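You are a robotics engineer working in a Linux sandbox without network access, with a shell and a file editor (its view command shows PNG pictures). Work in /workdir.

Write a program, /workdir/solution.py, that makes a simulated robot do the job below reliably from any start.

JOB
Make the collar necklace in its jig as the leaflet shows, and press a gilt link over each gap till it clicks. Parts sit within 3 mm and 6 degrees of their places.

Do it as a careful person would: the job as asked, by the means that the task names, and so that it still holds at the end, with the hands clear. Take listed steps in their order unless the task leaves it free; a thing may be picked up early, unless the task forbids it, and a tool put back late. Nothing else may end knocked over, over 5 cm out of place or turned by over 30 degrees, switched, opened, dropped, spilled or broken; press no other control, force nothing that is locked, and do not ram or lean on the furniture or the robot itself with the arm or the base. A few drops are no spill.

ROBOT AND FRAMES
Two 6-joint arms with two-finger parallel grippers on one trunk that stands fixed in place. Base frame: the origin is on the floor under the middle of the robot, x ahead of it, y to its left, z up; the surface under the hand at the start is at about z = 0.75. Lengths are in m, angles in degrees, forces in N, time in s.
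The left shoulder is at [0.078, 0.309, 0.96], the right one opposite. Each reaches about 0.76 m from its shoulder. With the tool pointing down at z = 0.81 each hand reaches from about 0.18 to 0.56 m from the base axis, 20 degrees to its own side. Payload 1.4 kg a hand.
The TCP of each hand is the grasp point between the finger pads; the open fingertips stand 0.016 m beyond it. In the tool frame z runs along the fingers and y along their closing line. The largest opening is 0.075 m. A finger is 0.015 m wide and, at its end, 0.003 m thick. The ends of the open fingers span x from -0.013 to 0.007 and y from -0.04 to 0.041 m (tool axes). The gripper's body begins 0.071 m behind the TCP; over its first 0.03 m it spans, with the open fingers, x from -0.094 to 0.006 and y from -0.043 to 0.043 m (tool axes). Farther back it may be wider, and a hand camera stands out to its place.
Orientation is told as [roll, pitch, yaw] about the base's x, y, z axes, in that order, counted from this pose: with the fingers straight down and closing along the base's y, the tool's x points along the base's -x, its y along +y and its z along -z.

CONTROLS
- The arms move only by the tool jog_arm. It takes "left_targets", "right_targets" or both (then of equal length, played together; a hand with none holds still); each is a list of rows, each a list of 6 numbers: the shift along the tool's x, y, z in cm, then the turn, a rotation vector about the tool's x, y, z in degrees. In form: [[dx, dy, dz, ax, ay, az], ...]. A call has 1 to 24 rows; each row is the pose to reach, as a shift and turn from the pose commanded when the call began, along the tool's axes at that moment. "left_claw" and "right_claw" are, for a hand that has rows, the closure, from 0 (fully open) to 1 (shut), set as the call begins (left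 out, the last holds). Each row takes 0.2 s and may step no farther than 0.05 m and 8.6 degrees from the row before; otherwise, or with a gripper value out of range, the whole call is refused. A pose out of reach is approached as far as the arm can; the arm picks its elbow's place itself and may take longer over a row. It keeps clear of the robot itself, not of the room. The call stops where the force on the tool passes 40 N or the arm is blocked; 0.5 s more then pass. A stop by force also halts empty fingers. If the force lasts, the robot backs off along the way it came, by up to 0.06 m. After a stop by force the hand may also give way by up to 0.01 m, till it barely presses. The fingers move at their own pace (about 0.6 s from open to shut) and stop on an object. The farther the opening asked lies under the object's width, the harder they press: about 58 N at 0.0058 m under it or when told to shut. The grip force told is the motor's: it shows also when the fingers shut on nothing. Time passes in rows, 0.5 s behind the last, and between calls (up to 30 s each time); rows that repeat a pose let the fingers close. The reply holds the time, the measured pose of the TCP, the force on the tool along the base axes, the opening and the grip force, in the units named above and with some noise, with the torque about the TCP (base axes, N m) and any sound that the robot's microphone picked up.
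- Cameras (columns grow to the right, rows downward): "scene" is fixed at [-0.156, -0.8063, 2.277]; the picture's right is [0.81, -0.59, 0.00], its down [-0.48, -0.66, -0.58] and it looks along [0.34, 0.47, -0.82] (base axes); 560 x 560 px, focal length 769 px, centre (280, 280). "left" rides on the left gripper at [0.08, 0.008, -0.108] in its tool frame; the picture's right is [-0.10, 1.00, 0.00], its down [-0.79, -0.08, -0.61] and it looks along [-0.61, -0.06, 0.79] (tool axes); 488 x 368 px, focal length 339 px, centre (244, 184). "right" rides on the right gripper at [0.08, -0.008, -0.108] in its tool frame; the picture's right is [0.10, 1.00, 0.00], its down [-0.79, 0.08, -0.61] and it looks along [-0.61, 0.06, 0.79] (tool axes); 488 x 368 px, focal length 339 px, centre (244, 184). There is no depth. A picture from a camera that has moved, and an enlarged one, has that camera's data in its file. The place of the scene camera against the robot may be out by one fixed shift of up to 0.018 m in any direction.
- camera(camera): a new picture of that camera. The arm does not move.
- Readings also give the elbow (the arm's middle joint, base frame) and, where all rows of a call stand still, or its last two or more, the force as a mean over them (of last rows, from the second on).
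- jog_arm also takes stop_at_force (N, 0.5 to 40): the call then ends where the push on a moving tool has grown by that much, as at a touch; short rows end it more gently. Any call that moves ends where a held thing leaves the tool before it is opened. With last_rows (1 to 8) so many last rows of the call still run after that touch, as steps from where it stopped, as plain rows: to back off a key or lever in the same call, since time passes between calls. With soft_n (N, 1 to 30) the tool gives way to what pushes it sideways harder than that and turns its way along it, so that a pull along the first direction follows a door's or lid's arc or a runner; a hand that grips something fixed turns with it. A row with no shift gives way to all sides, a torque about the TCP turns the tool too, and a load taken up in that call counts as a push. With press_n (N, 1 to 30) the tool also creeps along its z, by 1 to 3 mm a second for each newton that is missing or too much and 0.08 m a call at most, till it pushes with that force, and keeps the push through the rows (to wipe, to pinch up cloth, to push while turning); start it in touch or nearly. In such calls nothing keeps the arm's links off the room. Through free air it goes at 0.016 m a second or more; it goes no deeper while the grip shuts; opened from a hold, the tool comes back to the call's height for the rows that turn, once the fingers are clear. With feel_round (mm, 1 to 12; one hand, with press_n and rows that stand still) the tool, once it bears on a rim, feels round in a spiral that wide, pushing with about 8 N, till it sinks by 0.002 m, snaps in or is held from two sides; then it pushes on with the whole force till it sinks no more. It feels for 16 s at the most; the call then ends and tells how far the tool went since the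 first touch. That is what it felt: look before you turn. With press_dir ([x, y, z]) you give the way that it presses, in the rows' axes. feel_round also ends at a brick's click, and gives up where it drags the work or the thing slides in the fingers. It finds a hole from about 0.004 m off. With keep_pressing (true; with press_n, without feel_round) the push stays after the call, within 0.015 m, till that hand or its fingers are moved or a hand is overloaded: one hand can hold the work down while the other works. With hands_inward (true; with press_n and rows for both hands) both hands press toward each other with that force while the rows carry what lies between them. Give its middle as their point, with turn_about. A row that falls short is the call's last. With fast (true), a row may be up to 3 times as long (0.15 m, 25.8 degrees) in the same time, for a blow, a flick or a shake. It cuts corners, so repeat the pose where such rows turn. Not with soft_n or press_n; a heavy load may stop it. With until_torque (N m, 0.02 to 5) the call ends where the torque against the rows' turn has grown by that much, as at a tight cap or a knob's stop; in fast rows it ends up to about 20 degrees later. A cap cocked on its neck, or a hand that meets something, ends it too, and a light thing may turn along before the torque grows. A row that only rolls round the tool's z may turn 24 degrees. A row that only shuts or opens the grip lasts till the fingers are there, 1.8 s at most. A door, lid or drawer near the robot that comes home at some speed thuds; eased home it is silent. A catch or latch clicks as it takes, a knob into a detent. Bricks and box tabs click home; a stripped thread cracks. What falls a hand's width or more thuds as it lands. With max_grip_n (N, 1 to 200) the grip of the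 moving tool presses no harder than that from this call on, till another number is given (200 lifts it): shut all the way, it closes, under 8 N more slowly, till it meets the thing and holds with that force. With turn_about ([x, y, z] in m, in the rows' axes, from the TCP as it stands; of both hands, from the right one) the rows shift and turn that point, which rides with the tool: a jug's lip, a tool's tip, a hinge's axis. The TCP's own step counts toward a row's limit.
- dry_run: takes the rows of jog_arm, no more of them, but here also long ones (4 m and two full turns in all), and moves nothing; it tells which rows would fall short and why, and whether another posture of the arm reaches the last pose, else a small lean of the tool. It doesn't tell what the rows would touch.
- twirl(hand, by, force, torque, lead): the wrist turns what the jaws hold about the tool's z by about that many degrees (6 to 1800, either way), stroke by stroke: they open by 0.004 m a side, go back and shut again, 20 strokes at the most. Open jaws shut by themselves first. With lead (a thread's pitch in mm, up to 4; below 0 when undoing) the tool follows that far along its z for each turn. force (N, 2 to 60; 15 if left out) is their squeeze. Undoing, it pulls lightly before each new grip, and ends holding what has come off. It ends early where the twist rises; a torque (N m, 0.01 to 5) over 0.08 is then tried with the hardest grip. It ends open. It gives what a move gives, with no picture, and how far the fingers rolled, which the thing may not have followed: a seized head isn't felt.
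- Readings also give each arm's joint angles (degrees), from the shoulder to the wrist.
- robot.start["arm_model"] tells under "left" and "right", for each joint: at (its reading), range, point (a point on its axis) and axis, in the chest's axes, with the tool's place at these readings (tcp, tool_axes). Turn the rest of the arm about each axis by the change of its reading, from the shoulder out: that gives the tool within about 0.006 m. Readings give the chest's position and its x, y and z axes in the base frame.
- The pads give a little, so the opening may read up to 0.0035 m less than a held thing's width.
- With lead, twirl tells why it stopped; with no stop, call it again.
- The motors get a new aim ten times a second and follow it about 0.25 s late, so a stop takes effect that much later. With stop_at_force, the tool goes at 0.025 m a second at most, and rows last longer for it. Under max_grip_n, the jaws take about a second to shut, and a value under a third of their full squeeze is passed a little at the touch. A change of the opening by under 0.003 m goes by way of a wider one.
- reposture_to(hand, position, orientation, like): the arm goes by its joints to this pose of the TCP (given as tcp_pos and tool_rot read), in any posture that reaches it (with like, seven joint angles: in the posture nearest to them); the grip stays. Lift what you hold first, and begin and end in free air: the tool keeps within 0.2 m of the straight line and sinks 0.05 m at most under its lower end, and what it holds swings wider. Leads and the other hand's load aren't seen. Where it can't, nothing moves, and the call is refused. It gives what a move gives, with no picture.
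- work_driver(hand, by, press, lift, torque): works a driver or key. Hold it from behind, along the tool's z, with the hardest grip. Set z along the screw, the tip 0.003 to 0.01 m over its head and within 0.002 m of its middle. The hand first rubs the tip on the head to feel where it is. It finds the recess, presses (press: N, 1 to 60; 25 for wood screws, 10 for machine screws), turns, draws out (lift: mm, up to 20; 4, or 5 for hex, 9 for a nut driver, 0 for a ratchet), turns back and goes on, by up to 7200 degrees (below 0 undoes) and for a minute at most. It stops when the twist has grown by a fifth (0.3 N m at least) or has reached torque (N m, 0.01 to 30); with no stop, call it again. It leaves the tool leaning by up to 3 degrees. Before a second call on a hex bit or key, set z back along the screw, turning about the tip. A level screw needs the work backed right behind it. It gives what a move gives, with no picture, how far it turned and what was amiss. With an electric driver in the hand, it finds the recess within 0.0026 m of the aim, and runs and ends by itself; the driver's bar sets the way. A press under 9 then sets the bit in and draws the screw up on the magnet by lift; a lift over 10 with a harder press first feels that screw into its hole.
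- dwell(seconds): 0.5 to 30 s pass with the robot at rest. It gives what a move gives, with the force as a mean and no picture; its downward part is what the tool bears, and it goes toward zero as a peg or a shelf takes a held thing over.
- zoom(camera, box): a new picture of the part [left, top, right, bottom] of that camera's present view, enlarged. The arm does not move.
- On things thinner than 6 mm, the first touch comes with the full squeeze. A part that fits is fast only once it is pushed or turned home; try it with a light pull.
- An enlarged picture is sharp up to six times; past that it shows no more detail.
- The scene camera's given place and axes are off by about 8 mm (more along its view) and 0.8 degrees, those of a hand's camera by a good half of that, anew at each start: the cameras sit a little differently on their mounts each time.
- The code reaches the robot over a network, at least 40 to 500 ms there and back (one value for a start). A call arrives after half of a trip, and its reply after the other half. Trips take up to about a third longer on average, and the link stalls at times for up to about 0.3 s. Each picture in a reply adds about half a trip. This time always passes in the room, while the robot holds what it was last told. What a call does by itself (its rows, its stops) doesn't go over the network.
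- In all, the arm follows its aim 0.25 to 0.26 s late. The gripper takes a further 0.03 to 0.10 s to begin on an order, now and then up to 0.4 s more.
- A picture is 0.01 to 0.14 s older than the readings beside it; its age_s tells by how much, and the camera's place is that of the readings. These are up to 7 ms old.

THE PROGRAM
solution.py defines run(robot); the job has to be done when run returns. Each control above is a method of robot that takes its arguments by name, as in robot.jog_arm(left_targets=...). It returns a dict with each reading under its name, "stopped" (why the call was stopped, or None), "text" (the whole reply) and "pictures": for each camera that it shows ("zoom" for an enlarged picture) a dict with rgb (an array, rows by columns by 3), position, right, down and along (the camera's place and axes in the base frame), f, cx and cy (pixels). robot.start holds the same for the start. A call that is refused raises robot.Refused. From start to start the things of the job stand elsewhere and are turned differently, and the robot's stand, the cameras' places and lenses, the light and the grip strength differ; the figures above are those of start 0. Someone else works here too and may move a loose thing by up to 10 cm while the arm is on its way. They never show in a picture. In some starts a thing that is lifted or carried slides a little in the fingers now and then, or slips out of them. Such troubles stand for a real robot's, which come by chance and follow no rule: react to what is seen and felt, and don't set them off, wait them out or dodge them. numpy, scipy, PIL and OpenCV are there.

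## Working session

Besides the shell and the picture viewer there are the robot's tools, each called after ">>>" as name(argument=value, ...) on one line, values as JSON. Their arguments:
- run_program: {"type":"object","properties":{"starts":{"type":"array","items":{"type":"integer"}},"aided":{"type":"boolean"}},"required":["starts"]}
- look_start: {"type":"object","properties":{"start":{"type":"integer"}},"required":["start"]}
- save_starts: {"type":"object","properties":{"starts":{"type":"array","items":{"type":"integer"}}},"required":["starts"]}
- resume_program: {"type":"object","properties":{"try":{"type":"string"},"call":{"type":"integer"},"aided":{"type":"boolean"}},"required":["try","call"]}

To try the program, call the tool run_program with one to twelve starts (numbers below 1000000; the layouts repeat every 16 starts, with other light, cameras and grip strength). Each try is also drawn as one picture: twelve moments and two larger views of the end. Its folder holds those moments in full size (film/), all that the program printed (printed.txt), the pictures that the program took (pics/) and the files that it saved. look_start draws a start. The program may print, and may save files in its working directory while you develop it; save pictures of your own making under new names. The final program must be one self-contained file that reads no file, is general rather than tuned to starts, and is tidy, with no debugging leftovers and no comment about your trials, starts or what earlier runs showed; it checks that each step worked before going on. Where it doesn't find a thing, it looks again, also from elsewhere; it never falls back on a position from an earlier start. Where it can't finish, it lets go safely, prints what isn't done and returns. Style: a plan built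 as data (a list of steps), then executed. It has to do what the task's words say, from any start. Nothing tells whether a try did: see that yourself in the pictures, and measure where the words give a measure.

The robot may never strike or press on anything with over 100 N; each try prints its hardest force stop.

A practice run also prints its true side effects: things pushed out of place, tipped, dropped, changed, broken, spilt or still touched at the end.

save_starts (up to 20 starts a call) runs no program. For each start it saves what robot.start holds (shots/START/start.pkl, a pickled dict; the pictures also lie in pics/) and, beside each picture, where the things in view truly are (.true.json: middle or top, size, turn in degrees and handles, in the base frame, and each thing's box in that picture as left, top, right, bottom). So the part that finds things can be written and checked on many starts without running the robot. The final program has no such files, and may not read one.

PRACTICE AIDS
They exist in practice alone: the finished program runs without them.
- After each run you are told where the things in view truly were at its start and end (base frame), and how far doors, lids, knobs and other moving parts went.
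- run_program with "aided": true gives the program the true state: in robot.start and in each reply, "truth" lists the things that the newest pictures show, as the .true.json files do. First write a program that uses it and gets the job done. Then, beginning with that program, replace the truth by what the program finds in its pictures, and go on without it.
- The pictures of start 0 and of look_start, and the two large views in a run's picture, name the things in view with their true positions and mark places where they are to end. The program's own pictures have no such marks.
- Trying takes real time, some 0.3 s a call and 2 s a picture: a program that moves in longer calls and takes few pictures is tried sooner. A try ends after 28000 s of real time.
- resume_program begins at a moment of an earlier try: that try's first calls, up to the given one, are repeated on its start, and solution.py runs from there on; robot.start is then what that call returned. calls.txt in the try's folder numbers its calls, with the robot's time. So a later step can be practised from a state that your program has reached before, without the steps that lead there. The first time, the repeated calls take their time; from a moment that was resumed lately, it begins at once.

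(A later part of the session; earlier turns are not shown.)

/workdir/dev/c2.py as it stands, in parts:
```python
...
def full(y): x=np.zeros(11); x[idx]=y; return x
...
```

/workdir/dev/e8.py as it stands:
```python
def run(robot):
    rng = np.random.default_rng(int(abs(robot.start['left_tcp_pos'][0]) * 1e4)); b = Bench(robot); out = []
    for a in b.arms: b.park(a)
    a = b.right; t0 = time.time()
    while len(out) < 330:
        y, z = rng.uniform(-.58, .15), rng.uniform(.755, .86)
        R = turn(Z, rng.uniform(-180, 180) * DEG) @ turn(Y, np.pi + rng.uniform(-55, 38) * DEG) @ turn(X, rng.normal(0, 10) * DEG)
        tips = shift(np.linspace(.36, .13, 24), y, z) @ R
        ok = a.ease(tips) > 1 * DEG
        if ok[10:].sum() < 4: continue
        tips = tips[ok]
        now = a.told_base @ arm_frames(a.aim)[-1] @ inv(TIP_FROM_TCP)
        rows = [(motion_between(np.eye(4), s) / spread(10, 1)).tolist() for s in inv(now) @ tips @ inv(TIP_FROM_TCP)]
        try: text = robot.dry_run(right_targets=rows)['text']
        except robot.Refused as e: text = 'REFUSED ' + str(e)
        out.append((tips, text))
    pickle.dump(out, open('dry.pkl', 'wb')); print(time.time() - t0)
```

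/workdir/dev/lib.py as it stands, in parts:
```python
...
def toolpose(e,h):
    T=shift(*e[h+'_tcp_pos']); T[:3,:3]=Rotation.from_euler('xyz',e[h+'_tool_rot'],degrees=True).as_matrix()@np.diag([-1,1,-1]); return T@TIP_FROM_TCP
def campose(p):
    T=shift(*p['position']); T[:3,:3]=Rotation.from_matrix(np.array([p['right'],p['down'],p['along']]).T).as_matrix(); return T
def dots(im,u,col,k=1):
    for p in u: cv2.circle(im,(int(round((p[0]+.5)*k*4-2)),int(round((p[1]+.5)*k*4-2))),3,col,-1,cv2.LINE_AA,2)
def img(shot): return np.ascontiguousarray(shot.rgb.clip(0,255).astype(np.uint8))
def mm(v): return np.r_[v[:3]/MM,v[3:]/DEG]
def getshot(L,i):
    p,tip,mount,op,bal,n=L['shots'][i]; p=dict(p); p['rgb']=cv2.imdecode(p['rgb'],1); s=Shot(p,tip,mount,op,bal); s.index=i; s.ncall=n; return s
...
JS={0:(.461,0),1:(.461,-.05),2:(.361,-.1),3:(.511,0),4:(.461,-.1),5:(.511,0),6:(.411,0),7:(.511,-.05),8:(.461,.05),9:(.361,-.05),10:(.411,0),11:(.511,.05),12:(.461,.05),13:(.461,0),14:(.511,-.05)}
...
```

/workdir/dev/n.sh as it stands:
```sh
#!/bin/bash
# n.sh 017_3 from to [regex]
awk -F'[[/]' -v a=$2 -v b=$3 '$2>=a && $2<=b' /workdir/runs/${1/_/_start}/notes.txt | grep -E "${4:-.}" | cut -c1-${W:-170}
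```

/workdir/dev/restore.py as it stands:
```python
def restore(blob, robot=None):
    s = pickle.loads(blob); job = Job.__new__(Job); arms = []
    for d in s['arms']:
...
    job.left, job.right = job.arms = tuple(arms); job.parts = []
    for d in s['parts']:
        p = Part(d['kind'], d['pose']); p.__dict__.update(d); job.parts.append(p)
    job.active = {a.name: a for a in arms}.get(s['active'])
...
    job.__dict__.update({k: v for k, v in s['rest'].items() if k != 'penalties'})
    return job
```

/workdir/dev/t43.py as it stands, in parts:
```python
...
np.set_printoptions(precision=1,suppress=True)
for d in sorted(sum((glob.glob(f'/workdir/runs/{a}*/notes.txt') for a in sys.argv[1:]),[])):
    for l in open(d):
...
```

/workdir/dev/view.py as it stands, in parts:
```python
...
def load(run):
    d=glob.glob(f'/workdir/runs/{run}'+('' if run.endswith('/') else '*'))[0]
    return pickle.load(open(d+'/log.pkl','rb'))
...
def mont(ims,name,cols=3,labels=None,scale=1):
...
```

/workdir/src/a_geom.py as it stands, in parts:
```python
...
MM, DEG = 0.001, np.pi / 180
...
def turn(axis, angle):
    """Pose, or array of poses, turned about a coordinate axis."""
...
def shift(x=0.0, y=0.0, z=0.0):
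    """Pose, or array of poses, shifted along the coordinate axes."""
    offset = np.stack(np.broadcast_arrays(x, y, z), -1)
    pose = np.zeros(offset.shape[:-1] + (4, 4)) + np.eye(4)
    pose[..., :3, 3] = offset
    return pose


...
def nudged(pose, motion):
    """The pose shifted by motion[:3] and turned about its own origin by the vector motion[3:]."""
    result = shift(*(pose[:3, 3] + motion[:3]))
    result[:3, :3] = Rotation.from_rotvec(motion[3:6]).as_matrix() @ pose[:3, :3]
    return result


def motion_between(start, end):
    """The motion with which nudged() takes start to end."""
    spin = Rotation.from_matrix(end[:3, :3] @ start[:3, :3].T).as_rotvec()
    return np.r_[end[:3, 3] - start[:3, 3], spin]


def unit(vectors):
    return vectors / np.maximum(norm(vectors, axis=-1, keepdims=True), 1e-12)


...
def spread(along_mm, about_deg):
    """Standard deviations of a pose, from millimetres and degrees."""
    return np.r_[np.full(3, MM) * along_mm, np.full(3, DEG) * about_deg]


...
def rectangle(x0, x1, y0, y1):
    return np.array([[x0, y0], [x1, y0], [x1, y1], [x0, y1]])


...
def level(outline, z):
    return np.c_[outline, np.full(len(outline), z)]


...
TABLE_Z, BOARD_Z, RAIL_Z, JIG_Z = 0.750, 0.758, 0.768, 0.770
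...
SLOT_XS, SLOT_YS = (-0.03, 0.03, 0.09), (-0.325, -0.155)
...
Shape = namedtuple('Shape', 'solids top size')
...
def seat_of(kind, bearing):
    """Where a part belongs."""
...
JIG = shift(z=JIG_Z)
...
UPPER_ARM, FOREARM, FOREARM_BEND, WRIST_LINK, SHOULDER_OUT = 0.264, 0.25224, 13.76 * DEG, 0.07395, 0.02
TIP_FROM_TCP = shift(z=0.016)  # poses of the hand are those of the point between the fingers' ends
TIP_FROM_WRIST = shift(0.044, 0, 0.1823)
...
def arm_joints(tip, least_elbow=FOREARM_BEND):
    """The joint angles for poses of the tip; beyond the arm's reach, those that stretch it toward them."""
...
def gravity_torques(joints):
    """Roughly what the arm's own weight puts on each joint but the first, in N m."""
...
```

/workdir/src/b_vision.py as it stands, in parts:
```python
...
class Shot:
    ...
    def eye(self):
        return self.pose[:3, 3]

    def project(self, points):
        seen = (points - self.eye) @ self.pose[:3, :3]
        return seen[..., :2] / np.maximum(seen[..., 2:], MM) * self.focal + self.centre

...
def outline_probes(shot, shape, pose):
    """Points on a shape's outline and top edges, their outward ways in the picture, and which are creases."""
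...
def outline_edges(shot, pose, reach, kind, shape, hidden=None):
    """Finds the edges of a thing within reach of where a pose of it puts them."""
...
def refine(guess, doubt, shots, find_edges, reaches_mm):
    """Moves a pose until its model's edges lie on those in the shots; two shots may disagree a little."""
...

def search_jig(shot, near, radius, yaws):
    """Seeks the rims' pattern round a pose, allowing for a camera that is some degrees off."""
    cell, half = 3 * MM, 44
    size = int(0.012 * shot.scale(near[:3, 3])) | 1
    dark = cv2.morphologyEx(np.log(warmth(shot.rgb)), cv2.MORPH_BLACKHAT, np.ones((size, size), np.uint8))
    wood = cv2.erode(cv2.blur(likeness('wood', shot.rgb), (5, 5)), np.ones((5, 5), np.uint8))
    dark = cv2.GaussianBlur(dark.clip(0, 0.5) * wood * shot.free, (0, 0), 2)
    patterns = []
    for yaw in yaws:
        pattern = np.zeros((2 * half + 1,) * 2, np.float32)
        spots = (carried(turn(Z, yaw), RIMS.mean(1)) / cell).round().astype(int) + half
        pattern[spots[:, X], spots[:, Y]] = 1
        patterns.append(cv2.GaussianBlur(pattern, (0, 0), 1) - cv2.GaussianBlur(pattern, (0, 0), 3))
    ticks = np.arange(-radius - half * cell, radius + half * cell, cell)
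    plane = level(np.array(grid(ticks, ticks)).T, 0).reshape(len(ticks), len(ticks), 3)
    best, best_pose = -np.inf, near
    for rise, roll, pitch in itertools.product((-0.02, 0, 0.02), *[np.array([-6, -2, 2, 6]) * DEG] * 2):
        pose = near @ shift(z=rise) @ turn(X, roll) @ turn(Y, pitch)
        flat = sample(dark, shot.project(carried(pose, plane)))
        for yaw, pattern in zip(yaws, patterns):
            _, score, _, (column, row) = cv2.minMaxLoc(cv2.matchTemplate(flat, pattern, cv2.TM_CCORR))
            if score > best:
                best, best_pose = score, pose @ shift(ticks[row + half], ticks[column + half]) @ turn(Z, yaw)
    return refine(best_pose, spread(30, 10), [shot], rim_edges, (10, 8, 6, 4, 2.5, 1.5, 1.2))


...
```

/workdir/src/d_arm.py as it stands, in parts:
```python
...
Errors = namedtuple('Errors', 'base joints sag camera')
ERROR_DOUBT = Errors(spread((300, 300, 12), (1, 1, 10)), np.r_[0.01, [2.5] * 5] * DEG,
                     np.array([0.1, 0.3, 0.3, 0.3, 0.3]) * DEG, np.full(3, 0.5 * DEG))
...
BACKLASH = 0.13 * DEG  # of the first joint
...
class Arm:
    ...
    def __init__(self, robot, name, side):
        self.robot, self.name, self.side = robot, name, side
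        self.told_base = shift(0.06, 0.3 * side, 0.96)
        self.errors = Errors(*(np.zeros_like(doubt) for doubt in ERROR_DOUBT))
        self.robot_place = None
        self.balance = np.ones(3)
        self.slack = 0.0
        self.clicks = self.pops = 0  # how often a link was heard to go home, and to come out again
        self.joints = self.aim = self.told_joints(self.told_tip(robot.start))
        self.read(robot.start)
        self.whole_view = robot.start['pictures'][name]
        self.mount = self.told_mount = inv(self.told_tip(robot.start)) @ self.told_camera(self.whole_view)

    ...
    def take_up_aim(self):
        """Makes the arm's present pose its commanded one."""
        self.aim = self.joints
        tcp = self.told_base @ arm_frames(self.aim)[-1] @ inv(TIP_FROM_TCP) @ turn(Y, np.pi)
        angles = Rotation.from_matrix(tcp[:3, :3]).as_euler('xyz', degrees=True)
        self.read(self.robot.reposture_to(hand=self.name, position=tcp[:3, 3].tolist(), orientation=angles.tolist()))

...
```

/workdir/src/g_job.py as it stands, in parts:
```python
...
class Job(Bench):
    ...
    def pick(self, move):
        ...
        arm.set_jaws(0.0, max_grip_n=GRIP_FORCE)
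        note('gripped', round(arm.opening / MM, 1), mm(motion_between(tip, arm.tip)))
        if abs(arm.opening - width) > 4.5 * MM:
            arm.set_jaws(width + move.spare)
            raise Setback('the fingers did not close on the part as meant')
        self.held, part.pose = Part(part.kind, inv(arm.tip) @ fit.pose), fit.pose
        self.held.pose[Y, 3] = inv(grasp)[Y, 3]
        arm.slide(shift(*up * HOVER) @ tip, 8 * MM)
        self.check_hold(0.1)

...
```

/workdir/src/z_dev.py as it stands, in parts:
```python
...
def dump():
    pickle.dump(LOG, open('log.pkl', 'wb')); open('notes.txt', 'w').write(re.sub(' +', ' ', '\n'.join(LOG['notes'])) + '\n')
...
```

```bash
cd /workdir/dev; W=170 ./n.sh 018_8 867 917 ; echo; W=170 ./n.sh 018_8 1006 1037; echo;  W=170 ./n.sh 018_8 1286 1326 | grep -v examine
```

```text
[867/312] examine link [ 138. -308. 768.] share 0.32/124 at [ 143.4 -326. 766.4] tilt 9 err [-1.1 4.4 -1.6] yaw -67.8 truetilt 90
[867/312] MOVE link 40 from [ -85. -248. 770.] up 1.00 cost 1.6 left g511 w29+14 p-30>-30 final
[871/313] hover [ 2.1 0.4 0.1 -0. 0. 0.7] share 0.98/71 at [ -83. -248. 769.7] tilt 0 err [ 1. -1. -0.3] yaw 0.9 truetilt 0
[880/313] at grasp [-0.4 -0.3 0. 0.1 -0.1 -0.1]
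[881/313] gripped 27.9 [ 0.6 -1.8 2.5 0.1 -0.1 -0. ]
[883/314] hold [-0.1 -0. -0.8 0.1 -1.5 0.2] share 1.00/57 at [ -84.3 -246.4 796.2] tilt 1 err [ 0.8 -0.5 -0.8] yaw 0.8 truetilt 0
[886/315] hold [ 0.2 -0.1 -0.3 -0. -0.8 0.2] share 0.99/56 at [ 59.3 47.9 816.4] tilt 1 err [ 0.4 -1. -0.6] yaw 0.7 truetilt 2
[886/315] jig [ 2.2 -0.3 -1.1 0.1 -0.1 -0.1] 271 293
[893/315] over [ 0. -0.5 1. 0. 0.1 0.1]
[894/315] down [ 1.2 -0.7 8. 0.1 0. 0.1]
[895/315] push [ 1.2 -0.8 1.7 0.1 0. -0. ] [0.5 0.3 2.3]
[897/316] hold [ 0.2 0. -0.3 -0.1 -0.4 0.1] share 0.89/56 at [ 59.2 48.8 814.2] tilt 1 err [ 1.2 -1.1 0.2] yaw -0.1 truetilt 2
[897/316] jig [ 2.5 -0.1 -1. 0.1 -0.1 -0.2] 277 300
[903/316] over [ 0.4 -0.7 -1.2 -0.1 0.2 -0.1]
[904/316] down [ 1.8 -1.7 7.7 -0.3 0. -0.1]
[905/316] push [ 1.5 -0.4 1.9 0. -0.1 0.1] [ 1. -0.5 2.7]
[907/317] hold [ 0.1 0. -0.2 -0. -0.4 -0.2] share 0.99/55 at [ 57. 47.4 813.3] tilt 0 err [ 0. -1.6 0.3] yaw 0.1 truetilt 3
[907/317] jig [ 1.9 -0.6 -0.8 0. -0.1 -0.1] 285 312
[915/317] over [ 0.8 -0.7 0.8 -0.2 -0. 0.4]
[916/317] down [ 1.7 -1.3 7.7 -0.1 0.2 0. ]
[917/317] push [ 2.2 -0.4 1.6 0.2 -0.3 0. ] [-1.4 1.9 2. ]
[917/317] SETBACK join link 40 the pegs do not find the holes 

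[1006/341] examine link [-118. -360. 768.] share 0.00/44 at [-122.5 -378. 755. ] tilt 90 err [ 3.7 12.2 -3. ] yaw 67.0 truetilt 180
[1006/341] MOVE link 0 from [ 103. -366. 771.] up 1.00 cost 2.9 right g506 w29+14 p-35>-35 final
[1008/342] hover [-0.5 0.3 0.6 0. 0. -0.1] share 0.95/72 at [ 103. -365.5 771.8] tilt 0 err [ 1. -1.5 1.8] yaw -0.4 truetilt 0
[1017/342] at grasp [ 0.7 0.5 -1.2 -0. -0.2 0. ]
[1018/342] gripped 27.9 [ 2.9 0.5 0.8 -0.1 -0.6 0.1]
[1020/343] hold [ 0.4 -0.1 -0.6 0.1 -1.8 -0.2] share 0.98/56 at [ 103. -366.4 801. ] tilt 2 err [ 1. -1.2 1. ] yaw -0.2 truetilt 0
[1023/344] hold [ 0.2 -0. -0. 0.1 -0.9 0.1] share 0.92/55 at [ 77.5 -0.3 817.3] tilt 1 err [ 1.5 0.7 -0.7] yaw -0.1 truetilt 2
[1023/344] jig [ 3.1 1.5 -0.5 0.2 -0.2 -0.3] 300 322
[1024/344] over [ 0.4 -0. -0.2 0.1 0. -0.2]
[1025/344] down [ 1.7 1.1 8.9 0.4 -0.4 -0.1]
[1026/344] push [ 1.7 0.3 1.4 0.2 -0.4 -0.1] [0.3 1.9 2.1]
[1028/345] hold [ 0. -0.1 -0.1 -0.1 -0.4 0.2] share 0.91/56 at [ 74.8 -1.5 814.8] tilt 0 err [ 0.8 0.5 -0.2] yaw 0.1 truetilt 4
[1028/345] jig [ 2.6 1.3 0.1 0.2 -0.3 -0.2] 312 332
[1033/345] over [ 0.2 0.2 0.3 0.2 -0.2 0. ]
[1034/345] down [ 0.2 0.4 7.5 0.3 -0.3 0. ]
[1035/345] push [-0.8 -0.3 0.6 0.1 -0. 0.1] [ 1.1 -0.7 1. ]
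[1037/346] hold [ 0. 0. -0.1 0.2 -0.9 -0.1] share 0.95/56 at [ 72.8 -3.4 812.7] tilt 1 err [ 0.9 0.6 -0.3] yaw -0.0 truetilt 4
[1037/346] jig [ 2.7 1.3 -0. 0.2 -0.3 -0.2] 309 339
[1037/346] SETBACK join link 0 the part has slid too far in the fingers 

[1286/422] MOVE link -80 from [ -30. -185. 773.] up 1.00 cost 0.6 right g516 w29+14 p-25>-25 final
[1290/423] hover [ 0.1 0.8 -0.5 -0. 0. -0.1] share 0.94/58 at [ -29.9 -184.6 772.7] tilt 0 err [-0.9 -1.6 0.7] yaw -0.4 truetilt 0
[1294/423] at grasp [ 0.2 -0.8 -0.6 -0.1 0.2 -0.1]
[1295/423] gripped 28.2 [ 1.7 0. 0.7 0. -0. 0.1]
[1297/424] hold [ 0.5 -0.2 -0.4 -0. -0.8 0. ] share 0.90/53 at [ -31.6 -184.8 802.7] tilt 0 err [-0.6 -0.8 0.7] yaw -0.5 truetilt 0
[1300/425] hold [ 0.3 -0. 0.7 0.1 -0.4 -0. ] share 0.99/53 at [ 14.4 -75.8 815.9] tilt 0 err [ 0.4 -0.7 -0.1] yaw -0.2 truetilt 1
[1300/425] jig [ 1. 0.6 -0. -0.2 0.1 -0.1] 629 752
[1306/425] over [ 0.3 -0.1 -0.7 0.1 -0.1 -0. ]
[1307/425] down [ 2.2 1.1 7. 0.2 -0.2 -0. ]
[1308/425] push [ 2. 0.7 1.5 0.1 -0.2 -0. ] [-2. -2.1 2. ]
[1310/426] hold [-0.2 0. 0.3 0.1 -0.3 -0. ] share 0.96/53 at [ 14.8 -72.5 816.2] tilt 1 err [ 0.8 -0.5 0.2] yaw -0.1 truetilt 1
[1310/426] jig [ 1.2 0.4 0.1 -0.1 0.1 -0.1] 634 756
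[1312/426] over [ 0.3 0.1 0.4 0.1 0. -0.1]
[1313/426] down [ 0.7 0.4 7.3 0. 0. -0.1]
[1314/426] push [ 1.5 0.5 1.2 0.1 -0.2 -0. ] [-2.9 -1.7 1.2]
[1316/427] hold [-0.1 0. 0.2 0.1 -0.3 0.1] share 1.00/54 at [ 13.8 -76.4 815.2] tilt 0 err [ 0.8 -1.4 0.2] yaw -0.2 truetilt 2
[1316/427] jig [ 1.6 -0.2 0.3 -0.1 0.1 -0.2] 632 748
[1324/427] over [ 1.1 0.6 1.7 0.1 -0.2 -0. ]
[1325/427] down [ 1.1 1.4 6.8 0.4 -0.2 0. ]
[1326/427] push [1.1 1.3 0.9 0.2 0. 0.1] [-0.2 -0.3 1.2]
[1326/427] SETBACK join link -80 the pegs do not find the holes 
```

```bash
cd /workdir/dev; cat > t46.py <<'E'
from lib import *
import re
def vec(s): return np.array([float(x) for x in s.split()])
rows=[]
for d in sorted(sum((glob.glob(f'../runs/{r}_*') for r in sys.argv[1:]),[])):
    s=int(d.split('start')[1])%16; J=np.array(JS.get(s,(.461,0))); cur=None
    for l in open(d+'/notes.txt'):
        w=l.split()
        if len(w)<2: continue
        V=[vec(x) for x in re.findall(r'\[([-\d. ]+)\]',l)]
        if w[1]=='MOVE':
            cur=None
            if w[2]=='link' and 'final' in l:
                arm='left' if 'left' in l else 'right'; P=seat_of('link',int(w[3]))[:2,3]+J; r=unit(P-[.06,.3 if arm=='left' else -.3]); M=np.array([r,[-r[1],r[0]]])
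                cur=dict(t=f"{d[8:11]}_{s} {w[3]:>4} {arm[0]} {w[-3][:3]} {w[-2].split('>')[1]}",k=0)
        elif cur:
            if w[1]=='hold': cur['err']=V[2] if len(V)>2 else np.full(3,np.nan)
            if w[1]=='jig': cur['jig']=V[0]
            if w[1]=='over':
                cur['k']+=1; e=cur['jig'][:3]+np.cross(cur['jig'][3:]*DEG,np.r_[P-J,0])/MM-cur['err']
                rows.append([cur['t'],cur['k'],np.r_[M@e[:2],e[2]],np.r_[M@V[0][:2],V[0][2]]])
            if w[1] in('down','push'): rows[-1].append(np.r_[M@V[0][:2],V[0][2]])
            if w[1]=='pressed' and isinstance(rows[-1][-1],np.ndarray): rows[-1]+= [np.r_[M@V[0][:2],V[0][2]],'OK']
np.set_printoptions(precision=1)
for r in rows: print(*[re.sub(r'\[ ','[',re.sub(' +',' ',str(x))) for x in r])
E
python3 t46.py 017 018
```

```text
017_0 160 r w29 -20 1 [0. 0.9 -0.5] [-0.1 0.4 -0.1] [0.1 0.6 4. ] [-1.3 0.8 -3.5] [0.9 -0.9 -1.4] OK
017_0 120 r w29 -25 1 [-50.1 -1.6 -28.9] [-0.2 -0.1 -0.5] [-0.2 -0.2 3.1] [0.2 -0.1 -2.5] OK
017_0 80 r w29 -35 1 [-0.5 1.2 0. ] [0.3 0.1 0.2] [-0.2 0.4 4.2] [-1.1 -1.4 -4.2] [2.1 1.1 -1.9] OK
017_0 40 r w29 -35 1 [-0.2 0.7 0.2] [-0.1 -0.7 -1. ] [-0.5 -0.4 2.4] [0.7 -0.2 -2. ] OK
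017_0 0 r w29 -35 1 [-0. -0. 0.3] [0.3 0.5 0.2] [1.3 0.2 7.7] [-1.1 -0.1 -4.3] [1.5 -0.8 -1.2] OK
017_0 -40 r w29 -30 1 [-0.5 0.9 0.5] [-0.3 -0.1 0.5] [0.7 -0.4 7.3] [-1.2 0.5 -4.4] [0.3 -0.7 -1.5] OK
017_0 -80 r w29 -20 1 [52.8 3. -30.7] [-0.4 0.2 -0.6] [-0.8 0.6 3. ] [0.4 -0. -3.1] OK
017_0 -120 r w29 -15 1 [-0.9 0.9 1.7] [-0. -0.4 -0.6] [0.7 -0.1 4.1] [-0.6 -0.1 -2.5] [0.6 0.4 -4.2] OK
017_1 160 r w29 -20 1 [-147.8 -191.4 -50.8] [0.5 -0.2 0.1] [-0.4 -0. 2.2] [0.5 -0.4 -2.5] OK
017_1 120 r w29 -15 1 [0.5 0.8 0.5] [-0.4 -0.5 0.1] [0.1 -0.1 3.1] [0.5 0.2 -2.8] OK
017_1 80 r w29 -30 1 [-0.1 0.3 0. ] [0.4 0.7 0.5] [0.4 0.7 6.4] [-1. 0.3 -3.6] [1.8 0.2 -2.1] OK
017_1 40 r w29 -30 1 [-1.3 0. 0.4] [0.3 -0.1 -0. ] [0.1 -0.1 3.5] [1.1 -0.3 -4.1] OK
017_1 0 r w12 -30 1 [-0.9 -0.2 1.3] [-0.3 -0.1 -0.2] [0.1 0. 4.7] [0.1 0. -3.8] [1. 1.9 -2.4] OK
017_1 -40 r w29 -25 1 [-1.6 -0.1 0.6] [1.4 0.3 1.8] [-1. -0.2 1.4] [0.8 -0.9 -2.1] OK
017_1 -80 r w29 -20 1 [-1.5 0.6 1.7] [1.2 0. -0.5] [2.1 0.3 6.8] [1.5 -0.8 0.7]
017_1 -80 r w29 -20 2 [-1.6 -0.8 0.9] [-0.5 0.4 1. ] [0.5 -0.2 1.6] [0.2 0.4 -3.3] OK
017_1 -120 r w29 -20 1 [42.3 -27.2 -26.3] [-0. -0.2 -0.8] [-0.5 -1. 6.1] [-0. -0.7 -0. ]
017_1 -120 r w29 -20 2 [40.8 -28. -26.1] [-0.4 -0. -0.9] [-1. -0.2 6. ] [0.8 0. 0.1]
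017_1 -120 r w29 -20 3 [42. -27.4 -26.4] [0.4 -0.7 0. ] [0.9 -0.5 6. ] [0.8 -1. 0.3]
017_1 -120 r w29 -10 1 [39.8 -26.1 -26.8] [0.3 -0.4 -0.2] [0.8 -0.4 3.2] [0.2 0.2 -5.1] OK
017_1 -160 r w29 -10 1 [0.1 1.7 0.8] [-0.1 -0.1 -0.6] [0.8 0.1 3. ] [0.3 -0.3 -4. ] OK
018_3 160 r w29 -25 1 [-129. -136.4 -47.3] [-0.3 0.4 0.7] [0.1 0.2 3.6] [-0. -0.8 -3.5] OK
018_3 120 r w12 -30 1 [0.2 0. 0.6] [-0.6 -0.1 1.2] [-0.4 -0. 5.3] [-2.1 0.3 -3.9] [1.9 -0.5 -2.1] OK
018_3 80 r w29 -40 1 [0.7 0.4 -0.3] [-0.2 0.3 -0.9] [-0.6 0. 2.8] [0.8 2.1 -3. ] OK
018_3 40 r w29 -40 1 [-0.1 0.5 0.9] [0. 0.7 0.2] [-1. -0.5 3.7] [1.3 0.2 -3.9] OK
018_3 0 r w29 -40 1 [0.1 -0.5 0.8] [-0.5 0.1 -0.7] [-1. -0.1 2.4] [0.7 -1.9 -2.5] OK
018_3 -40 r w12 -30 1 [37.1 35.9 -31. ] [-0.3 0.5 -0.7] [-0.1 0. 4.2] [-2.3 0.3 -1.9]
018_3 -40 r w12 -30 2 [38.5 36.1 -28.5] [-0.4 -0. -0. ] [-0.5 -0.1 4.7] [-2.4 0.1 -1.4]
018_3 -40 r w12 -30 3 [42.5 36.7 -26.9] [-0.3 0.5 -0.3] [-0.6 0.3 5.2] [-1.8 -0. -1. ]
018_3 -40 r w12 -40 1 [-1.4 -1.3 -0.2] [0.3 -0.4 0.4] [0.4 0.3 5.2] [-0.8 -0.2 -3.8] [2.2 0.8 -2.5] OK
018_3 -80 r w29 -30 1 [53. 4.2 -29.6] [-0.4 -0. -1.1] [0.1 0. 3.4] [0.5 0.5 -3.5] OK
018_3 -120 r w29 -20 1 [-0.6 0.3 0.4] [0.7 -0.3 0.6] [-0.4 -0.2 3.1] [0.9 0. -3.6] OK
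018_3 -160 r w29 -15 1 [0.5 0.5 0.1] [0.8 0.1 -0.6] [1.6 0. 7.6] [-1.6 0.3 -3.8] [0.7 -0. -2.4] OK
018_5 160 r w29 -30 1 [0.7 -0.3 -0.7] [-0.3 0.3 -0.3] [-0.6 -0. 3.1] [-0.3 -1.1 -1.9] OK
018_5 120 l w29 -40 1 [-11.8 -51.4 -31.3] [-0.3 -0.2 0.1] [0.9 -0. 5.3] [-2.4 0.5 -3.7] [2.1 -1.6 -4.3] OK
018_5 80 r w29 -40 1 [-0.2 0.8 -0.3] [-2.3 -0.2 -1. ] [3.5 -0.5 8.9] [-0.4 -1.2 -3.4] [1.3 0.8 -1.1] OK
018_5 40 r w29 -45 1 [1.1 0.8 -0.5] [-0.5 -0.2 0.5] [1.9 0.1 7.6] [0.4 -0.6 1.3]
018_5 40 r w29 -45 2 [0.9 0.7 0.1] [-1. 0.3 -0.9] [1.6 0.2 7.7] [-0.5 -0.5 1.5]
018_5 40 r w29 -45 3 [0.8 -0.3 0.6] [0.1 0.1 -0.3] [-0.1 -0.2 4.2] [-1.1 -0.5 -4.6] [2.6 1. -0.3] OK
018_5 0 r w29 -40 1 [15.7 52.8 -28.1] [-0.8 -0.1 -1.9] [-0.1 -0.2 4.8] [-0.6 -0.7 -2.5]
018_5 -40 r w12 -30 1 [0.3 1.2 -0.5] [0.4 -0.1 0.7] [0.6 -0.2 7.9] [-2.2 -1.1 -3.6] [2.1 -0. -1.7] OK
018_5 -80 r w29 -35 1 [0.1 0.7 -0.2] [-4.4 -0.1 -2. ] [-4.3 -0.2 7.8] [-1.5 -1. -2. ] [0.5 -0.1 -3.4] OK
018_5 -120 r w29 -15 1 [-0.6 1.4 0.4] [-1.9 -0.5 -2.4] [-1.9 -0.2 7.7] [-3.4 -0.5 1.6]
018_5 -120 r w29 -15 2 [-0.3 0.7 0.5] [-1.9 -0.3 -2.3] [-1.2 -0.5 5.4] [-2.3 -0.1 -3.5] [0.5 -0.3 -2.7] OK
018_8 160 r w29 -20 1 [0.7 -1.1 0.1] [-0.2 -0.5 -0.7] [0.3 -0.4 3.8] [-0.3 -0.6 -3.2] OK
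018_8 120 l w29 -15 1 [-9.9 -48.2 -28.4] [0.2 0.3 -0.5] [0.8 0.3 4.3] [-1.4 0.2 -3.5] [1. -0.6 -4.2] OK
018_8 80 l w29 -30 1 [0. 0.1 0.3] [0.5 -0.5 0.2] [0.7 -0.6 3. ] [0. 0. -3.1] OK
018_8 40 l w29 -30 1 [1.5 1.3 -0.3] [0.2 -0.5 1. ] [1.4 -0.2 8. ] [1.4 -0.3 1.7]
018_8 40 l w29 -30 2 [1. 1.3 -1. ] [0.6 -0.5 -1.2] [2.3 -0.8 7.7] [1.5 0.2 1.9]
018_8 40 l w29 -30 3 [1.5 1.6 -1. ] [1. -0.3 0.8] [2.1 -0.5 7.7] [2.2 0.5 1.6]
018_8 40 r w29 -40 1 [1.6 -0.2 0.4] [0.6 -0.2 -0.3] [2.5 -0.7 7.6] [1.5 -0.7 1.4]
018_8 40 r w29 -40 2 [1.2 -0.3 0.4] [-0.2 0.7 -0.4] [2.6 0.3 7.3] [0.6 0. 1.1]
018_8 40 r w29 -40 3 [1.8 -0.7 -0. ] [-0.2 -0.4 -0.3] [0.5 -0.6 3.7] [0.5 -0. -3.3] OK
018_8 0 r w29 -35 1 [1.5 -0.6 0.5] [0.3 -0.2 -0.2] [2. -0.1 8.9] [1.5 -0.8 1.4]
018_8 0 r w29 -35 2 [1.8 -0.6 0.7] [0.3 0. 0.3] [0.4 0.2 7.5] [-0.8 0.2 0.6]
018_8 0 r w29 -45 1 [1.4 -0.3 1. ] [0.5 -0.5 0.1] [2. -0.8 7. ] [0.9 -0.3 0.8]
018_8 0 r w29 -45 2 [0.4 -0.7 1.4] [0.4 -0.4 -1. ] [2.4 -0.3 6.5] [1.1 -0.2 0.2]
018_8 0 r w29 -45 3 [0.6 -0.2 1.5] [0.6 -0.5 -0.3] [2. -0.2 5.6] [-0.6 0.7 -4.4] [2. -1.6 -3.2] OK
018_8 -40 r w12 -30 1 [-0.2 -0.6 0.6] [0. 0.2 1.5] [0.9 -0. 3. ] [0.2 0.5 -3.5] OK
018_8 -80 r w29 -25 1 [1.1 0.8 0.3] [0.2 -0.2 -0.7] [2.4 -0.3 7. ] [2.1 -0.5 1.5]
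018_8 -80 r w29 -25 2 [0.7 0.6 0. ] [0.3 -0.1 0.4] [0.8 -0.1 7.3] [1.5 -0.4 1.2]
018_8 -80 r w29 -25 3 [1.1 0.7 0.2] [1.2 -0.1 1.7] [1.7 0.6 6.8] [1.6 0.5 0.9]
018_8 -80 r w29 -25 1 [1. -0. 0.2] [0.6 -0.3 -0.8] [1.7 -0.2 7.7] [1.2 -0.1 1.2]
018_8 -80 r w29 -25 2 [1.3 -0.1 0.4] [0.2 -0.5 0.4] [2.7 -0.6 6.9] [2.3 -0.6 1. ]
018_8 -80 r w29 -25 3 [0.5 0.2 -0.1] [-0. 0.1 0.5] [0.7 -0.1 4.2] [0.1 0.5 -4.5]
018_8 -120 r w29 -55 1 [1.1 -0.6 -0. ] [0.1 -0.6 -0.5] [1.2 -0.7 5.4] [-1.4 -1.8 -2.9] [2.1 2.8 -4.1] OK
```

```bash
cd /workdir/dev; cat > t47.py <<'E'
from lib import *
for run in sys.argv[1:]:
  L=load(run.replace('_','_start')+'/')
  for h,side in (('right',-1),):
    base=shift(.06,.3*side,.96); T=toolpose(L['start'],h)@inv(TIP_FROM_TCP); R=[]
    for i,(n,k,r) in enumerate(L['calls']):
        if n=='reposture_to' and k['hand']==h: T=shift(*k['position']); T[:3,:3]=Rotation.from_euler('xyz',k['orientation'],degrees=True).as_matrix()@np.diag([-1,1,-1]); print('repost',i)
        if n=='jog_arm' and h+'_targets' in k:
            T=T@nudged(np.eye(4),np.array(k[h+'_targets'][-1])*spread(10,1))
            M=toolpose(r,h); R.append(np.r_[i,mm(motion_between(T@TIP_FROM_TCP,M)),(arm_joints(inv(base)@M)-arm_joints(inv(base)@T@TIP_FROM_TCP))/DEG])
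    R=np.array(R)
    for c in np.array_split(R,8): print(run,h,int(c[0,0]),np.median(c[:,1:],0))
E
python3 t47.py 018_5 018_8 018_3
```

```text
018_5 right 1 [-0.41  0.03  0.13 -0.05 -0.09  0.02  0.05 -0.17  0.28 -0.22  0.06  0.01]
018_5 right 1108 [-0.69 -0.45  0.2  -0.12 -0.11 -0.   -0.   -0.28  0.39 -0.21  0.11  0.  ]
018_5 right 1701 [-0.68 -2.19  1.6  -0.1  -0.17  0.02 -0.25 -0.53  0.4  -0.03  0.11 -0.29]
018_5 right 2274 [-0.65 -2.69  2.62 -0.1  -0.22  0.17 -0.33 -0.71  0.5  -0.02  0.01 -0.48]
018_5 right 2829 [ 0.09 -2.69  2.51 -0.16 -0.27  0.23 -0.32 -0.57  0.24  0.11  0.16 -0.55]
018_5 right 3398 [ 0.02 -2.65  2.48 -0.14 -0.25  0.28 -0.32 -0.63  0.31  0.03  0.14 -0.61]
018_5 right 3966 [-0.47 -3.12  2.27 -0.05 -0.2   0.4  -0.37 -0.72  0.56 -0.12  0.05 -0.78]
018_5 right 4530 [-1.75 -2.78  0.65 -0.05 -0.34  0.4  -0.27 -0.87  1.17 -0.75 -0.16 -0.67]
018_8 right 1 [ 0.13 -0.46  0.1  -0.04  0.04 -0.01 -0.06  0.05 -0.07  0.01 -0.1   0.02]
018_8 right 598 [ 1.18 -0.41  0.17  0.02 -0.05 -0.09 -0.09  0.06 -0.22  0.02 -0.03  0.05]
018_8 right 1011 [ 1.02 -0.72 -0.54 -0.    0.07 -0.07 -0.11  0.29 -0.33  0.06  0.01  0.01]
018_8 right 1196 [ 1.26 -0.43 -0.23 -0.    0.09 -0.16 -0.17  0.33 -0.35  0.11 -0.06  0.02]
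018_8 right 1379 [ 1.06 -0.55  0.04  0.06  0.06 -0.11 -0.13  0.19 -0.33  0.17 -0.1   0.04]
018_8 right 1650 [ 1.35 -1.19  0.58  0.07 -0.02 -0.3  -0.22  0.3  -0.5   0.24 -0.19  0.09]
018_8 right 1982 [ 1.97 -1.27  0.04  0.13  0.02 -0.32 -0.26  0.43 -0.72  0.35 -0.22  0.1 ]
018_8 right 2314 [ 2.51 -1.04  0.49  0.13  0.07 -0.31 -0.31  0.71 -1.12  0.6  -0.22  0.15]
018_3 right 1 [ 0.09 -0.21  0.28 -0.11  0.03 -0.07 -0.03 -0.03  0.03 -0.01  0.01  0.03]
018_3 right 192 [-0.72 -1.01  0.18 -0.07  0.13 -0.06 -0.07 -0.07  0.11 -0.   -0.01  0.02]
018_3 right 437 [-0.15 -0.56  0.31  0.05  0.02 -0.1  -0.05 -0.08  0.05 -0.09 -0.02  0.02]
018_3 right 561 [ 0.02 -0.62  1.8   0.06 -0.01 -0.02 -0.05 -0.34  0.18  0.02 -0.   -0.  ]
018_3 right 626 [ 0.14 -0.34  1.63  0.02 -0.11  0.12 -0.03 -0.24  0.14 -0.11 -0.01 -0.16]
018_3 right 689 [ 0.1  -0.41  0.59 -0.05 -0.   -0.04 -0.04 -0.12 -0.01  0.09  0.02 -0.01]
018_3 right 756 [-0.06 -0.36  0.6  -0.09  0.   -0.05 -0.03 -0.07 -0.02  0.16  0.04 -0.02]
018_3 right 827 [ 0.23 -0.2   0.13  0.    0.   -0.   -0.04 -0.06 -0.04  0.09  0.01 -0.01]
```

```bash
cd /workdir/dev; cat > t48.py <<'E'
from lib import *
for d in sorted(glob.glob('../runs/01[0-8]_*/log.pkl')):
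  L=pickle.load(open(d,'rb'))
  if not isinstance(L,dict): continue
  for i,(n,k,r) in enumerate(L['calls']):
    if n=='reposture_to':
        h=k['hand']; p=L['calls'][i-1][2]; print(d[8:20],i,mm(motion_between(toolpose(p,h),toolpose(r,h))),round(r['clock']-p['clock'],1)); t=r
print(t['text'][:300], [k for k in t if 'joint' in k])
L=load('018_start3/'); print(L['calls'][500][1]); print(L['calls'][500][2]['text'][:900])
E
python3 t48.py | tail -42 | cut -c1-300
```

```text
014_start6/l 493 [-0.56 -0.65 -2.59 -0.18  0.22 -0.1 ] 1.0
014_start6/l 499 [-0.96 -0.95 -2.99 -0.18  0.22  0.01] 0.9
014_start6/l 501 [-1.26 -0.98 -3.49 -0.28  0.23  0.  ] 0.9
018_start9/l 271 [-0.5  0.2 -0.2  0.   0.   0. ] 1.0
018_start9/l 273 [ 0.   -0.33 -0.1  -0.1  -0.01 -0.  ] 1.0
018_start9/l 276 [-0.2 -0.2 -0.2 -0.   0.  -0.1] 1.1
018_start9/l 278 [ 0.2  -0.33 -0.   -0.1  -0.01 -0.  ] 1.0
018_start9/l 281 [-0.2  -0.43 -0.1  -0.1  -0.01  0.  ] 1.0
018_start9/l 283 [-0.02 -0.71 -0.   -0.01  0.1  -0.19] 1.1
clock: 667.0
left_tcp_pos: [0.1654, 0.4801, 0.9951]
left_tool_rot: [-0.1, -3.9, 60.1]
left_wrist_force: [-0.1, 0.7, 0.4]
left_wrist_torque: [0.0, -0.02, 0.0]
left_grip_width: 0.0
left_grasp_force: 41.3
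left_joint angles: [-59.8, -7.8, 0.0, 107.8, 76.0, 89.9, 0.3]
left_elbow: [0.0519, 0.286, 1.2219]
 ['left_joint angles', 'right_joint angles']
{'left_targets': [[0.01912361226167336, 0.08197357344474354, -0.06568577251403196, 0.007410849960147774, 0.10375449173268116, -0.09581274554925125], [0.01912361226167336, 0.08197357344474354, -0.06568577251403196, 0.007410849960147774, 0.10375449173268116, -0.09581274554925125], [0.01912361226167336
clock: 983.9
left_tcp_pos: [0.3814, 0.1, 0.7847]
left_tool_rot: [2.3, 4.2, -92.7]
left_wrist_force: [-1.4, 0.5, -0.1]
left_mean force: [-1.91, 1.27, 0.05]
left_wrist_torque: [0.0, 0.0, 0.0]
left_grip_width: 0.0473
left_grasp_force: 0.0
left_joint angles: [39.4, 41.0, 0.0, 96.0, 43.6, 94.8, -53.4]
left_elbow: [0.2087, 0.177, 1.1591]
right_tcp_pos: [0.1639, -0.4817, 0.9928]
right_tool_rot: [-0.2, -4.2, -60.0]
right_wrist_force: [0.5, -0.1, -0.3]
right_mean force: [0.13, -0.11, 0.06]
right_wrist_torque: [-0.02, -0.01, 0.0]
right_grip_width: 0.0
right_grasp_force: 0.0
right_joint angles: [-60.1, -7.9, 0.0, 108.5, 75.2, 90.2, -0.1]
right_elbow: [0.0522, -0.2861, 1.2221]
left joints allow a turn about the tool's z of: [60.0, -180.0]
chest position: [-0.0, 0.0, 0.96]
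chest axes: [[1.0, 0.0, 0.0], [0.0, 1.0, 0.0], [0.0, 0.0, 1.0]]
```

```bash
cd /workdir/dev; cat > t49.py <<'E'
from lib import *
RAILS=[rectangle(x+s*.003,x+s*.009,*SLOT_YS) for x in SLOT_XS for s in (-1,1)]
RACK=Shape([np.r_[level(r,BOARD_Z),level(r,RAIL_Z)]-[.03,-.24,RAIL_Z] for r in RAILS],None,None); P0=shift(.03,-.24,RAIL_Z)
ims=[];lab=[]
for a in sys.argv[1:]:
  run,idx=a.split(':'); L=load(run.replace('_','_start')+'/')
  for i in eval('['+idx+']'):
    s=getshot(L,i); t=time.time()
    f=refine(P0,spread(4,.5),[s],lambda s,p,r:outline_edges(s,p,r,'wood',RACK),(8,6,4,2.5,1.5))
    print(run,i,mm(motion_between(P0,f.pose)),round(f.matched),f.in_sight,round(time.time()-t,1))
    im=img(s); dots(im,s.project(outline_probes(s,RACK,f.pose)[0])[::3],(0,255,255)); ims.append(im); lab.append(str(i))
mont(ims,'a',3,lab,.9)
E
W=200 ./n.sh 018_5 1230 2000 'hold.*at \[ -[23]' | cut -c1-12,60-170;  W=200 ./n.sh 018_8 1230 1400 'hold.*at \[ -[23]' | cut -c1-12,60-170; python3 t49.py 018_5:424,425,426,448,476 018_8:408
```

```text
[1243/425] hat [ -29. -302.3 809.2] tilt 16 err [-4.1 1.7 -2.7] yaw -0.3 truetilt 16
[1320/449] hat [ -29.9 -303.8 808.3] tilt 27 err [-4.7 1.2 -3.3] yaw -0.0 truetilt 22
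[1401/477] hat [ -29. -302.7 809. ] tilt 22 err [-4.5 1.3 -3.7] yaw -0.1 truetilt 15
[1480/505] h at [ -26.5 -303.7 811.2] tilt 16 err [-3.6 1.2 -3.6] yaw -0.3 truetilt 16
[1675/569] hat [ -29.4 -303.7 811.1] tilt 15 err [-3.5 1.2 -2.7] yaw 0.7 truetilt 16
[1836/617] ht [ -26. -303.8 808.4] tilt 27 err [-4.8 1.1 -3.1] yaw -2.7 truetilt 22
[1910/638] ht [ -2.3 -310.3 794.1] tilt 91 err [ 0.7 1.4 -1.8] yaw 1.0 truetilt 90
[1250/409] hat [ -28. -182.5 807.1] tilt 11 err [-0.8 -0.5 -1.8] yaw -0.0 truetilt 9
[1297/424] h at [ -31.6 -184.8 802.7] tilt 0 err [-0.6 -0.8 0.7] yaw -0.5 truetilt 0
[1329/428] h-31.7 -183.8 800. ] tilt 1 err [-0.6 -0.9 0. ] yaw -0.3 truetilt 0
[1371/443] h1 at [ -30.4 -185. 802. ] tilt 1 err [ 0.7 -0.1 -1. ] yaw 0.6 truetilt 0
018_5 424 [ 3.1   1.63 -4.81 -0.17  0.58 -0.04] 129 153 0.2
018_5 425 [-1.54 -0.13 -2.16 -0.02 -0.09  0.09] 394 548 0.2
018_5 426 [ 1.24 -2.11 -4.14 -0.07 -0.71  0.5 ] 262 308 0.2
018_5 448 [ 3.11  0.57 -5.   -0.12  0.6  -0.08] 140 174 0.2
018_5 476 [-0.84  0.57 -5.27 -0.11  0.12 -0.07] 92 113 0.1
018_8 408 [ 4.   -0.75 -1.8  -0.02  0.41 -0.08] 113 139 0.1
```

View /workdir/pics/a.png

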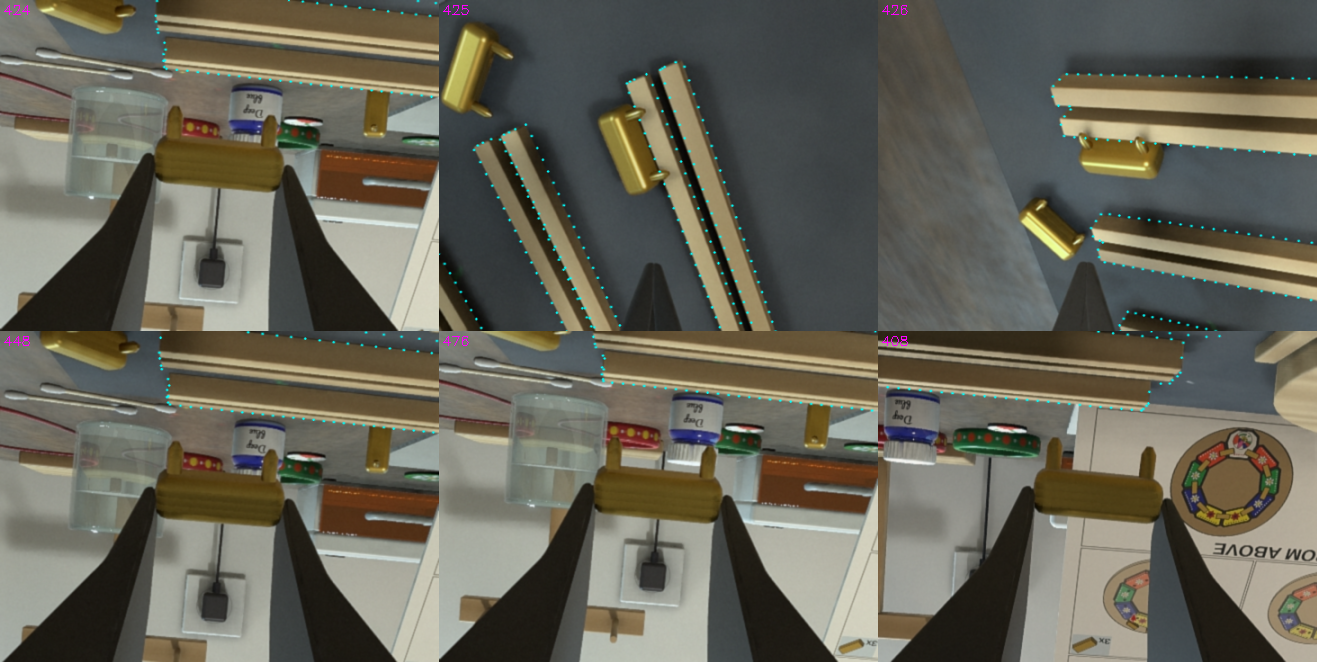

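```bash
cd /workdir/dev; cat restore.py; cat > t50.py <<'E'
from lib import *
import re
JS[15]=(.461,0)
out={}
for run in ['017_0','017_1','017_3','017_4','018_3','018_5','018_8']:
  L=load(run.replace('_','_start')+'/'); J=np.r_[JS[int(run[4:])%16],0]
  S=pickle.loads(L['states'][1][2]); n0=L['states'][1][0]
  for A in S['arms']:
    h=A['name']; sight=[]; test=[]
    # postures with backlash
    slack=0;last=None;post={}
    for i,(n,k,r) in enumerate(L['calls']):
        if h+'_tcp_pos' in r:
            q=arm_joints(inv(A['told_base'])@toolpose(r,h))
            if last is not None: slack=np.clip(slack+q[0]-last[0],-BACKLASH,BACKLASH)
            last=q
        post[i+1]=slack
    for f in L['fits']:
        if len(f['shots'])!=1: continue
        p,tip,mount,op,bal,n=L['shots'][f['shots'][0]]
        if n>2000 or L['calls'][n-1][1]['camera']!=h: continue
        q=arm_joints(inv(A['told_base'])@campose(p)@inv(A['told_mount'])); q[0]-=post[n]
        K=inv(f['cams'][0])@f['pose']
        if f['who'] in('search_jig','jig_in') and f['matched']>max(50,.5*f['n']): sight.append((n,f['who'],q,K,f['matched']))
        if f['who'] in('check_hold','pick') and f['matched']>.85*f['n']:
            tr=L['calls'][n-1][2].get('truth') or []; P=tip@mount@K@shift(z=-.004*(f['kind']=='link'))
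            tr=[np.array(t['centre'])-J for t in tr if 'centre' in t and norm(t['centre']-J-P[:3,3])<.014]
            if tr: test.append((n,q,(K@shift(z=-.004*(f['kind']=='link')))[:,3],tr[0]))
    out[run,h]=(A,sight,test); print(run,h,len(sight),len(test))
pickle.dump(out,open('S.pkl','wb'))
E
python3 t50.py | tr '\n' ';'
```

```text
def restore(blob, robot=None):
    s = pickle.loads(blob); job = Job.__new__(Job); arms = []
    for d in s['arms']:
        a = Arm.__new__(Arm); a.robot_place = None; a.pops = 0; a.__dict__.update(d); a.errors = Errors(*a.errors); a.robot = robot; arms.append(a)
    init = Arm.__init__; Arm.__init__ = lambda *a: None; Job.__init__(job, robot or type('R',(),{'Refused':KeyError})); Arm.__init__ = init
    job.left, job.right = job.arms = tuple(arms); job.parts = []
    for d in s['parts']:
        p = Part(d['kind'], d['pose']); p.__dict__.update(d); job.parts.append(p)
    job.active = {a.name: a for a in arms}.get(s['active'])
    job.ground = Relief.of_bench(arms[1].base @ inv(arms[1].told_base) if arms[1].robot_place is None else arms[1].robot_place)
    job.__dict__.update({k: v for k, v in s['rest'].items() if k != 'penalties'})
    return job
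017_0 left 33 20;017_0 right 42 34;017_1 left 24 24;017_1 right 57 59;017_3 left 29 25;017_3 right 39 28;017_4 left 11 11;017_4 right 40 24;018_3 left 28 21;018_3 right 37 34;018_5 left 30 19;018_5 right 30 75;018_8 left 42 35;018_8 right 31 44;
```

```bash
cd /workdir/dev; cat > t51.py <<'E'
from lib import *
D=pickle.load(open('S.pkl','rb'))
EX=dict(camt=3,up=2,fore=3,wr=1,gain=6)
def model(a,x,q):
    e=Errors(*np.split(x[:20],[6,12,17])); ex=x[20:]
    q=q+e.joints+np.insert(e.sag*gravity_torques(q),0,0,axis=-1)+ex[9:15]*(q-np.array([0,20,100,50,0,0])*DEG); q=q.T
    T=nudged(a['told_base'],e.base)@turn(Z,q[0])@shift(SHOULDER_OUT+ex[3])@turn(Y,q[1])@shift(z=UPPER_ARM+ex[4])@turn(Y,q[2])@shift(-FOREARM*np.sin(FOREARM_BEND),ex[6],FOREARM*np.cos(FOREARM_BEND)+ex[5])@turn(Z,ex[7])@turn(Y,q[3])@shift(z=WRIST_LINK+ex[8])@turn(X,q[4])@turn(Z,q[5])@TIP_FROM_WRIST
    return T@nudged(np.eye(4),np.r_[ex[:3],e.camera])@a['mount']
def fit(a,S,exd):
    d=np.r_[np.concatenate(ERROR_DOUBT),exd]; q=np.array([s[2] for s in S]); K=np.array([s[3] for s in S])
    def f(x):
        Jg=model(a,x*d,q)@K; r=np.c_[(Jg[:,:3,3]-JIG[:3,3])/(.5*MM),Rotation.from_matrix(Jg[:,:3,:3]).as_rotvec()/(.2*DEG)]
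        return np.r_[r.ravel(),x]
    r=least_squares(f,np.r_[np.concatenate(a['errors']),exd*0]/(d+1e-12),loss='soft_l1',f_scale=2,max_nfev=25); return r.x*d,r.cost
V={'base':np.zeros(15),'camt':np.r_[[3*MM]*3,np.zeros(12)],'len':np.r_[[3*MM]*3,[2*MM]*4,1*DEG,2*MM,np.zeros(6)],'gain':np.r_[np.zeros(9),[.01]*6],'all':np.r_[[3*MM]*3,[2*MM]*4,1*DEG,2*MM,[.01]*6]}
R={}
for (run,h),(a,S,T) in D.items():
    q=np.array([t[1] for t in T]); P=np.array([t[2] for t in T]); tr=np.array([t[3] for t in T]); far=norm(tr[:,:2],axis=1)>.13
    def err(x): return ((model(a,x,q)@P[...,None])[:,:3,0]-tr)[far]/MM
    R.setdefault('asrun',[]).append(err(np.r_[np.concatenate(a['errors']),np.zeros(15)]))
    for nm,exd in V.items():
        for use in ('ini','all'):
            x,c=fit(a,[s for s in S if use=='all' or s[1]=='search_jig'],exd); R.setdefault(nm+use,[]).append(err(x)); R.setdefault('c'+nm+use,[]).append(c)
for k,v in R.items():
    if np.ndim(v[0]): print(f'{k:9}',np.array([np.sqrt((e**2).sum(1).mean()) for e in v]).round(1),np.mean([np.sqrt((e**2).mean(0)) for e in v],0),round(np.sum(R.get('c'+k,0))))
E
time python3 t51.py
```

```text
asrun     [2.3 2.  2.  1.7 2.7 2.4 1.9 1.2 2.9 1.8 2.3 5.5 1.4 2.8] [1.55 1.29 1.1 ] 0
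baseini   [2.1 2.4 2.1 1.8 2.7 2.6 2.3 0.9 3.  1.8 3.4 5.2 1.1 2.8] [1.68 1.33 1.09] 375
baseall   [2.  1.5 2.5 2.6 2.2 2.  2.3 0.9 1.6 1.5 2.1 1.8 1.5 2.2] [1.35 1.01 0.77] 1412
camtini   [2.6 2.4 2.1 1.9 2.7 2.5 2.2 1.1 3.1 1.7 3.5 5.3 1.2 2.9] [1.68 1.41 1.11] 352
camtall   [2.  1.4 2.5 2.6 2.2 1.8 2.2 0.9 1.7 1.7 2.  1.9 1.5 2.1] [1.32 1.01 0.77] 1380
lenini    [3.1 2.  1.8 1.9 1.6 1.9 1.7 1.  1.4 1.3 2.7 6.2 1.3 1.8] [1.37 1.13 1.03] 313
lenall    [1.6 1.2 2.2 2.5 2.  1.5 1.7 0.9 1.5 2.  1.7 1.9 1.7 1.7] [1.15 0.98 0.77] 1191
gainini   [2.1 2.  1.6 1.8 1.9 1.8 2.  1.2 1.4 1.4 2.4 9.4 1.3 1.7] [1.62 1.16 0.94] 326
gainall   [1.8 1.6 2.1 2.6 2.  1.7 2.  1.  1.2 1.7 1.3 2.4 1.5 1.5] [1.18 0.93 0.82] 1227
allini    [ 2.9  2.   2.   1.9  1.9  1.8  2.2  1.3  1.6  1.4  3.1 14.1  1.6  1.6] [2.04 1.38 1.01] 274
allall    [1.5 1.3 2.2 2.6 1.9 1.6 2.2 1.1 1.5 1.9 1.6 2.2 1.7 1.8] [1.19 1.03 0.79] 1147
real	0m25.392s
user	0m25.823s
sys	0m0.121s
```

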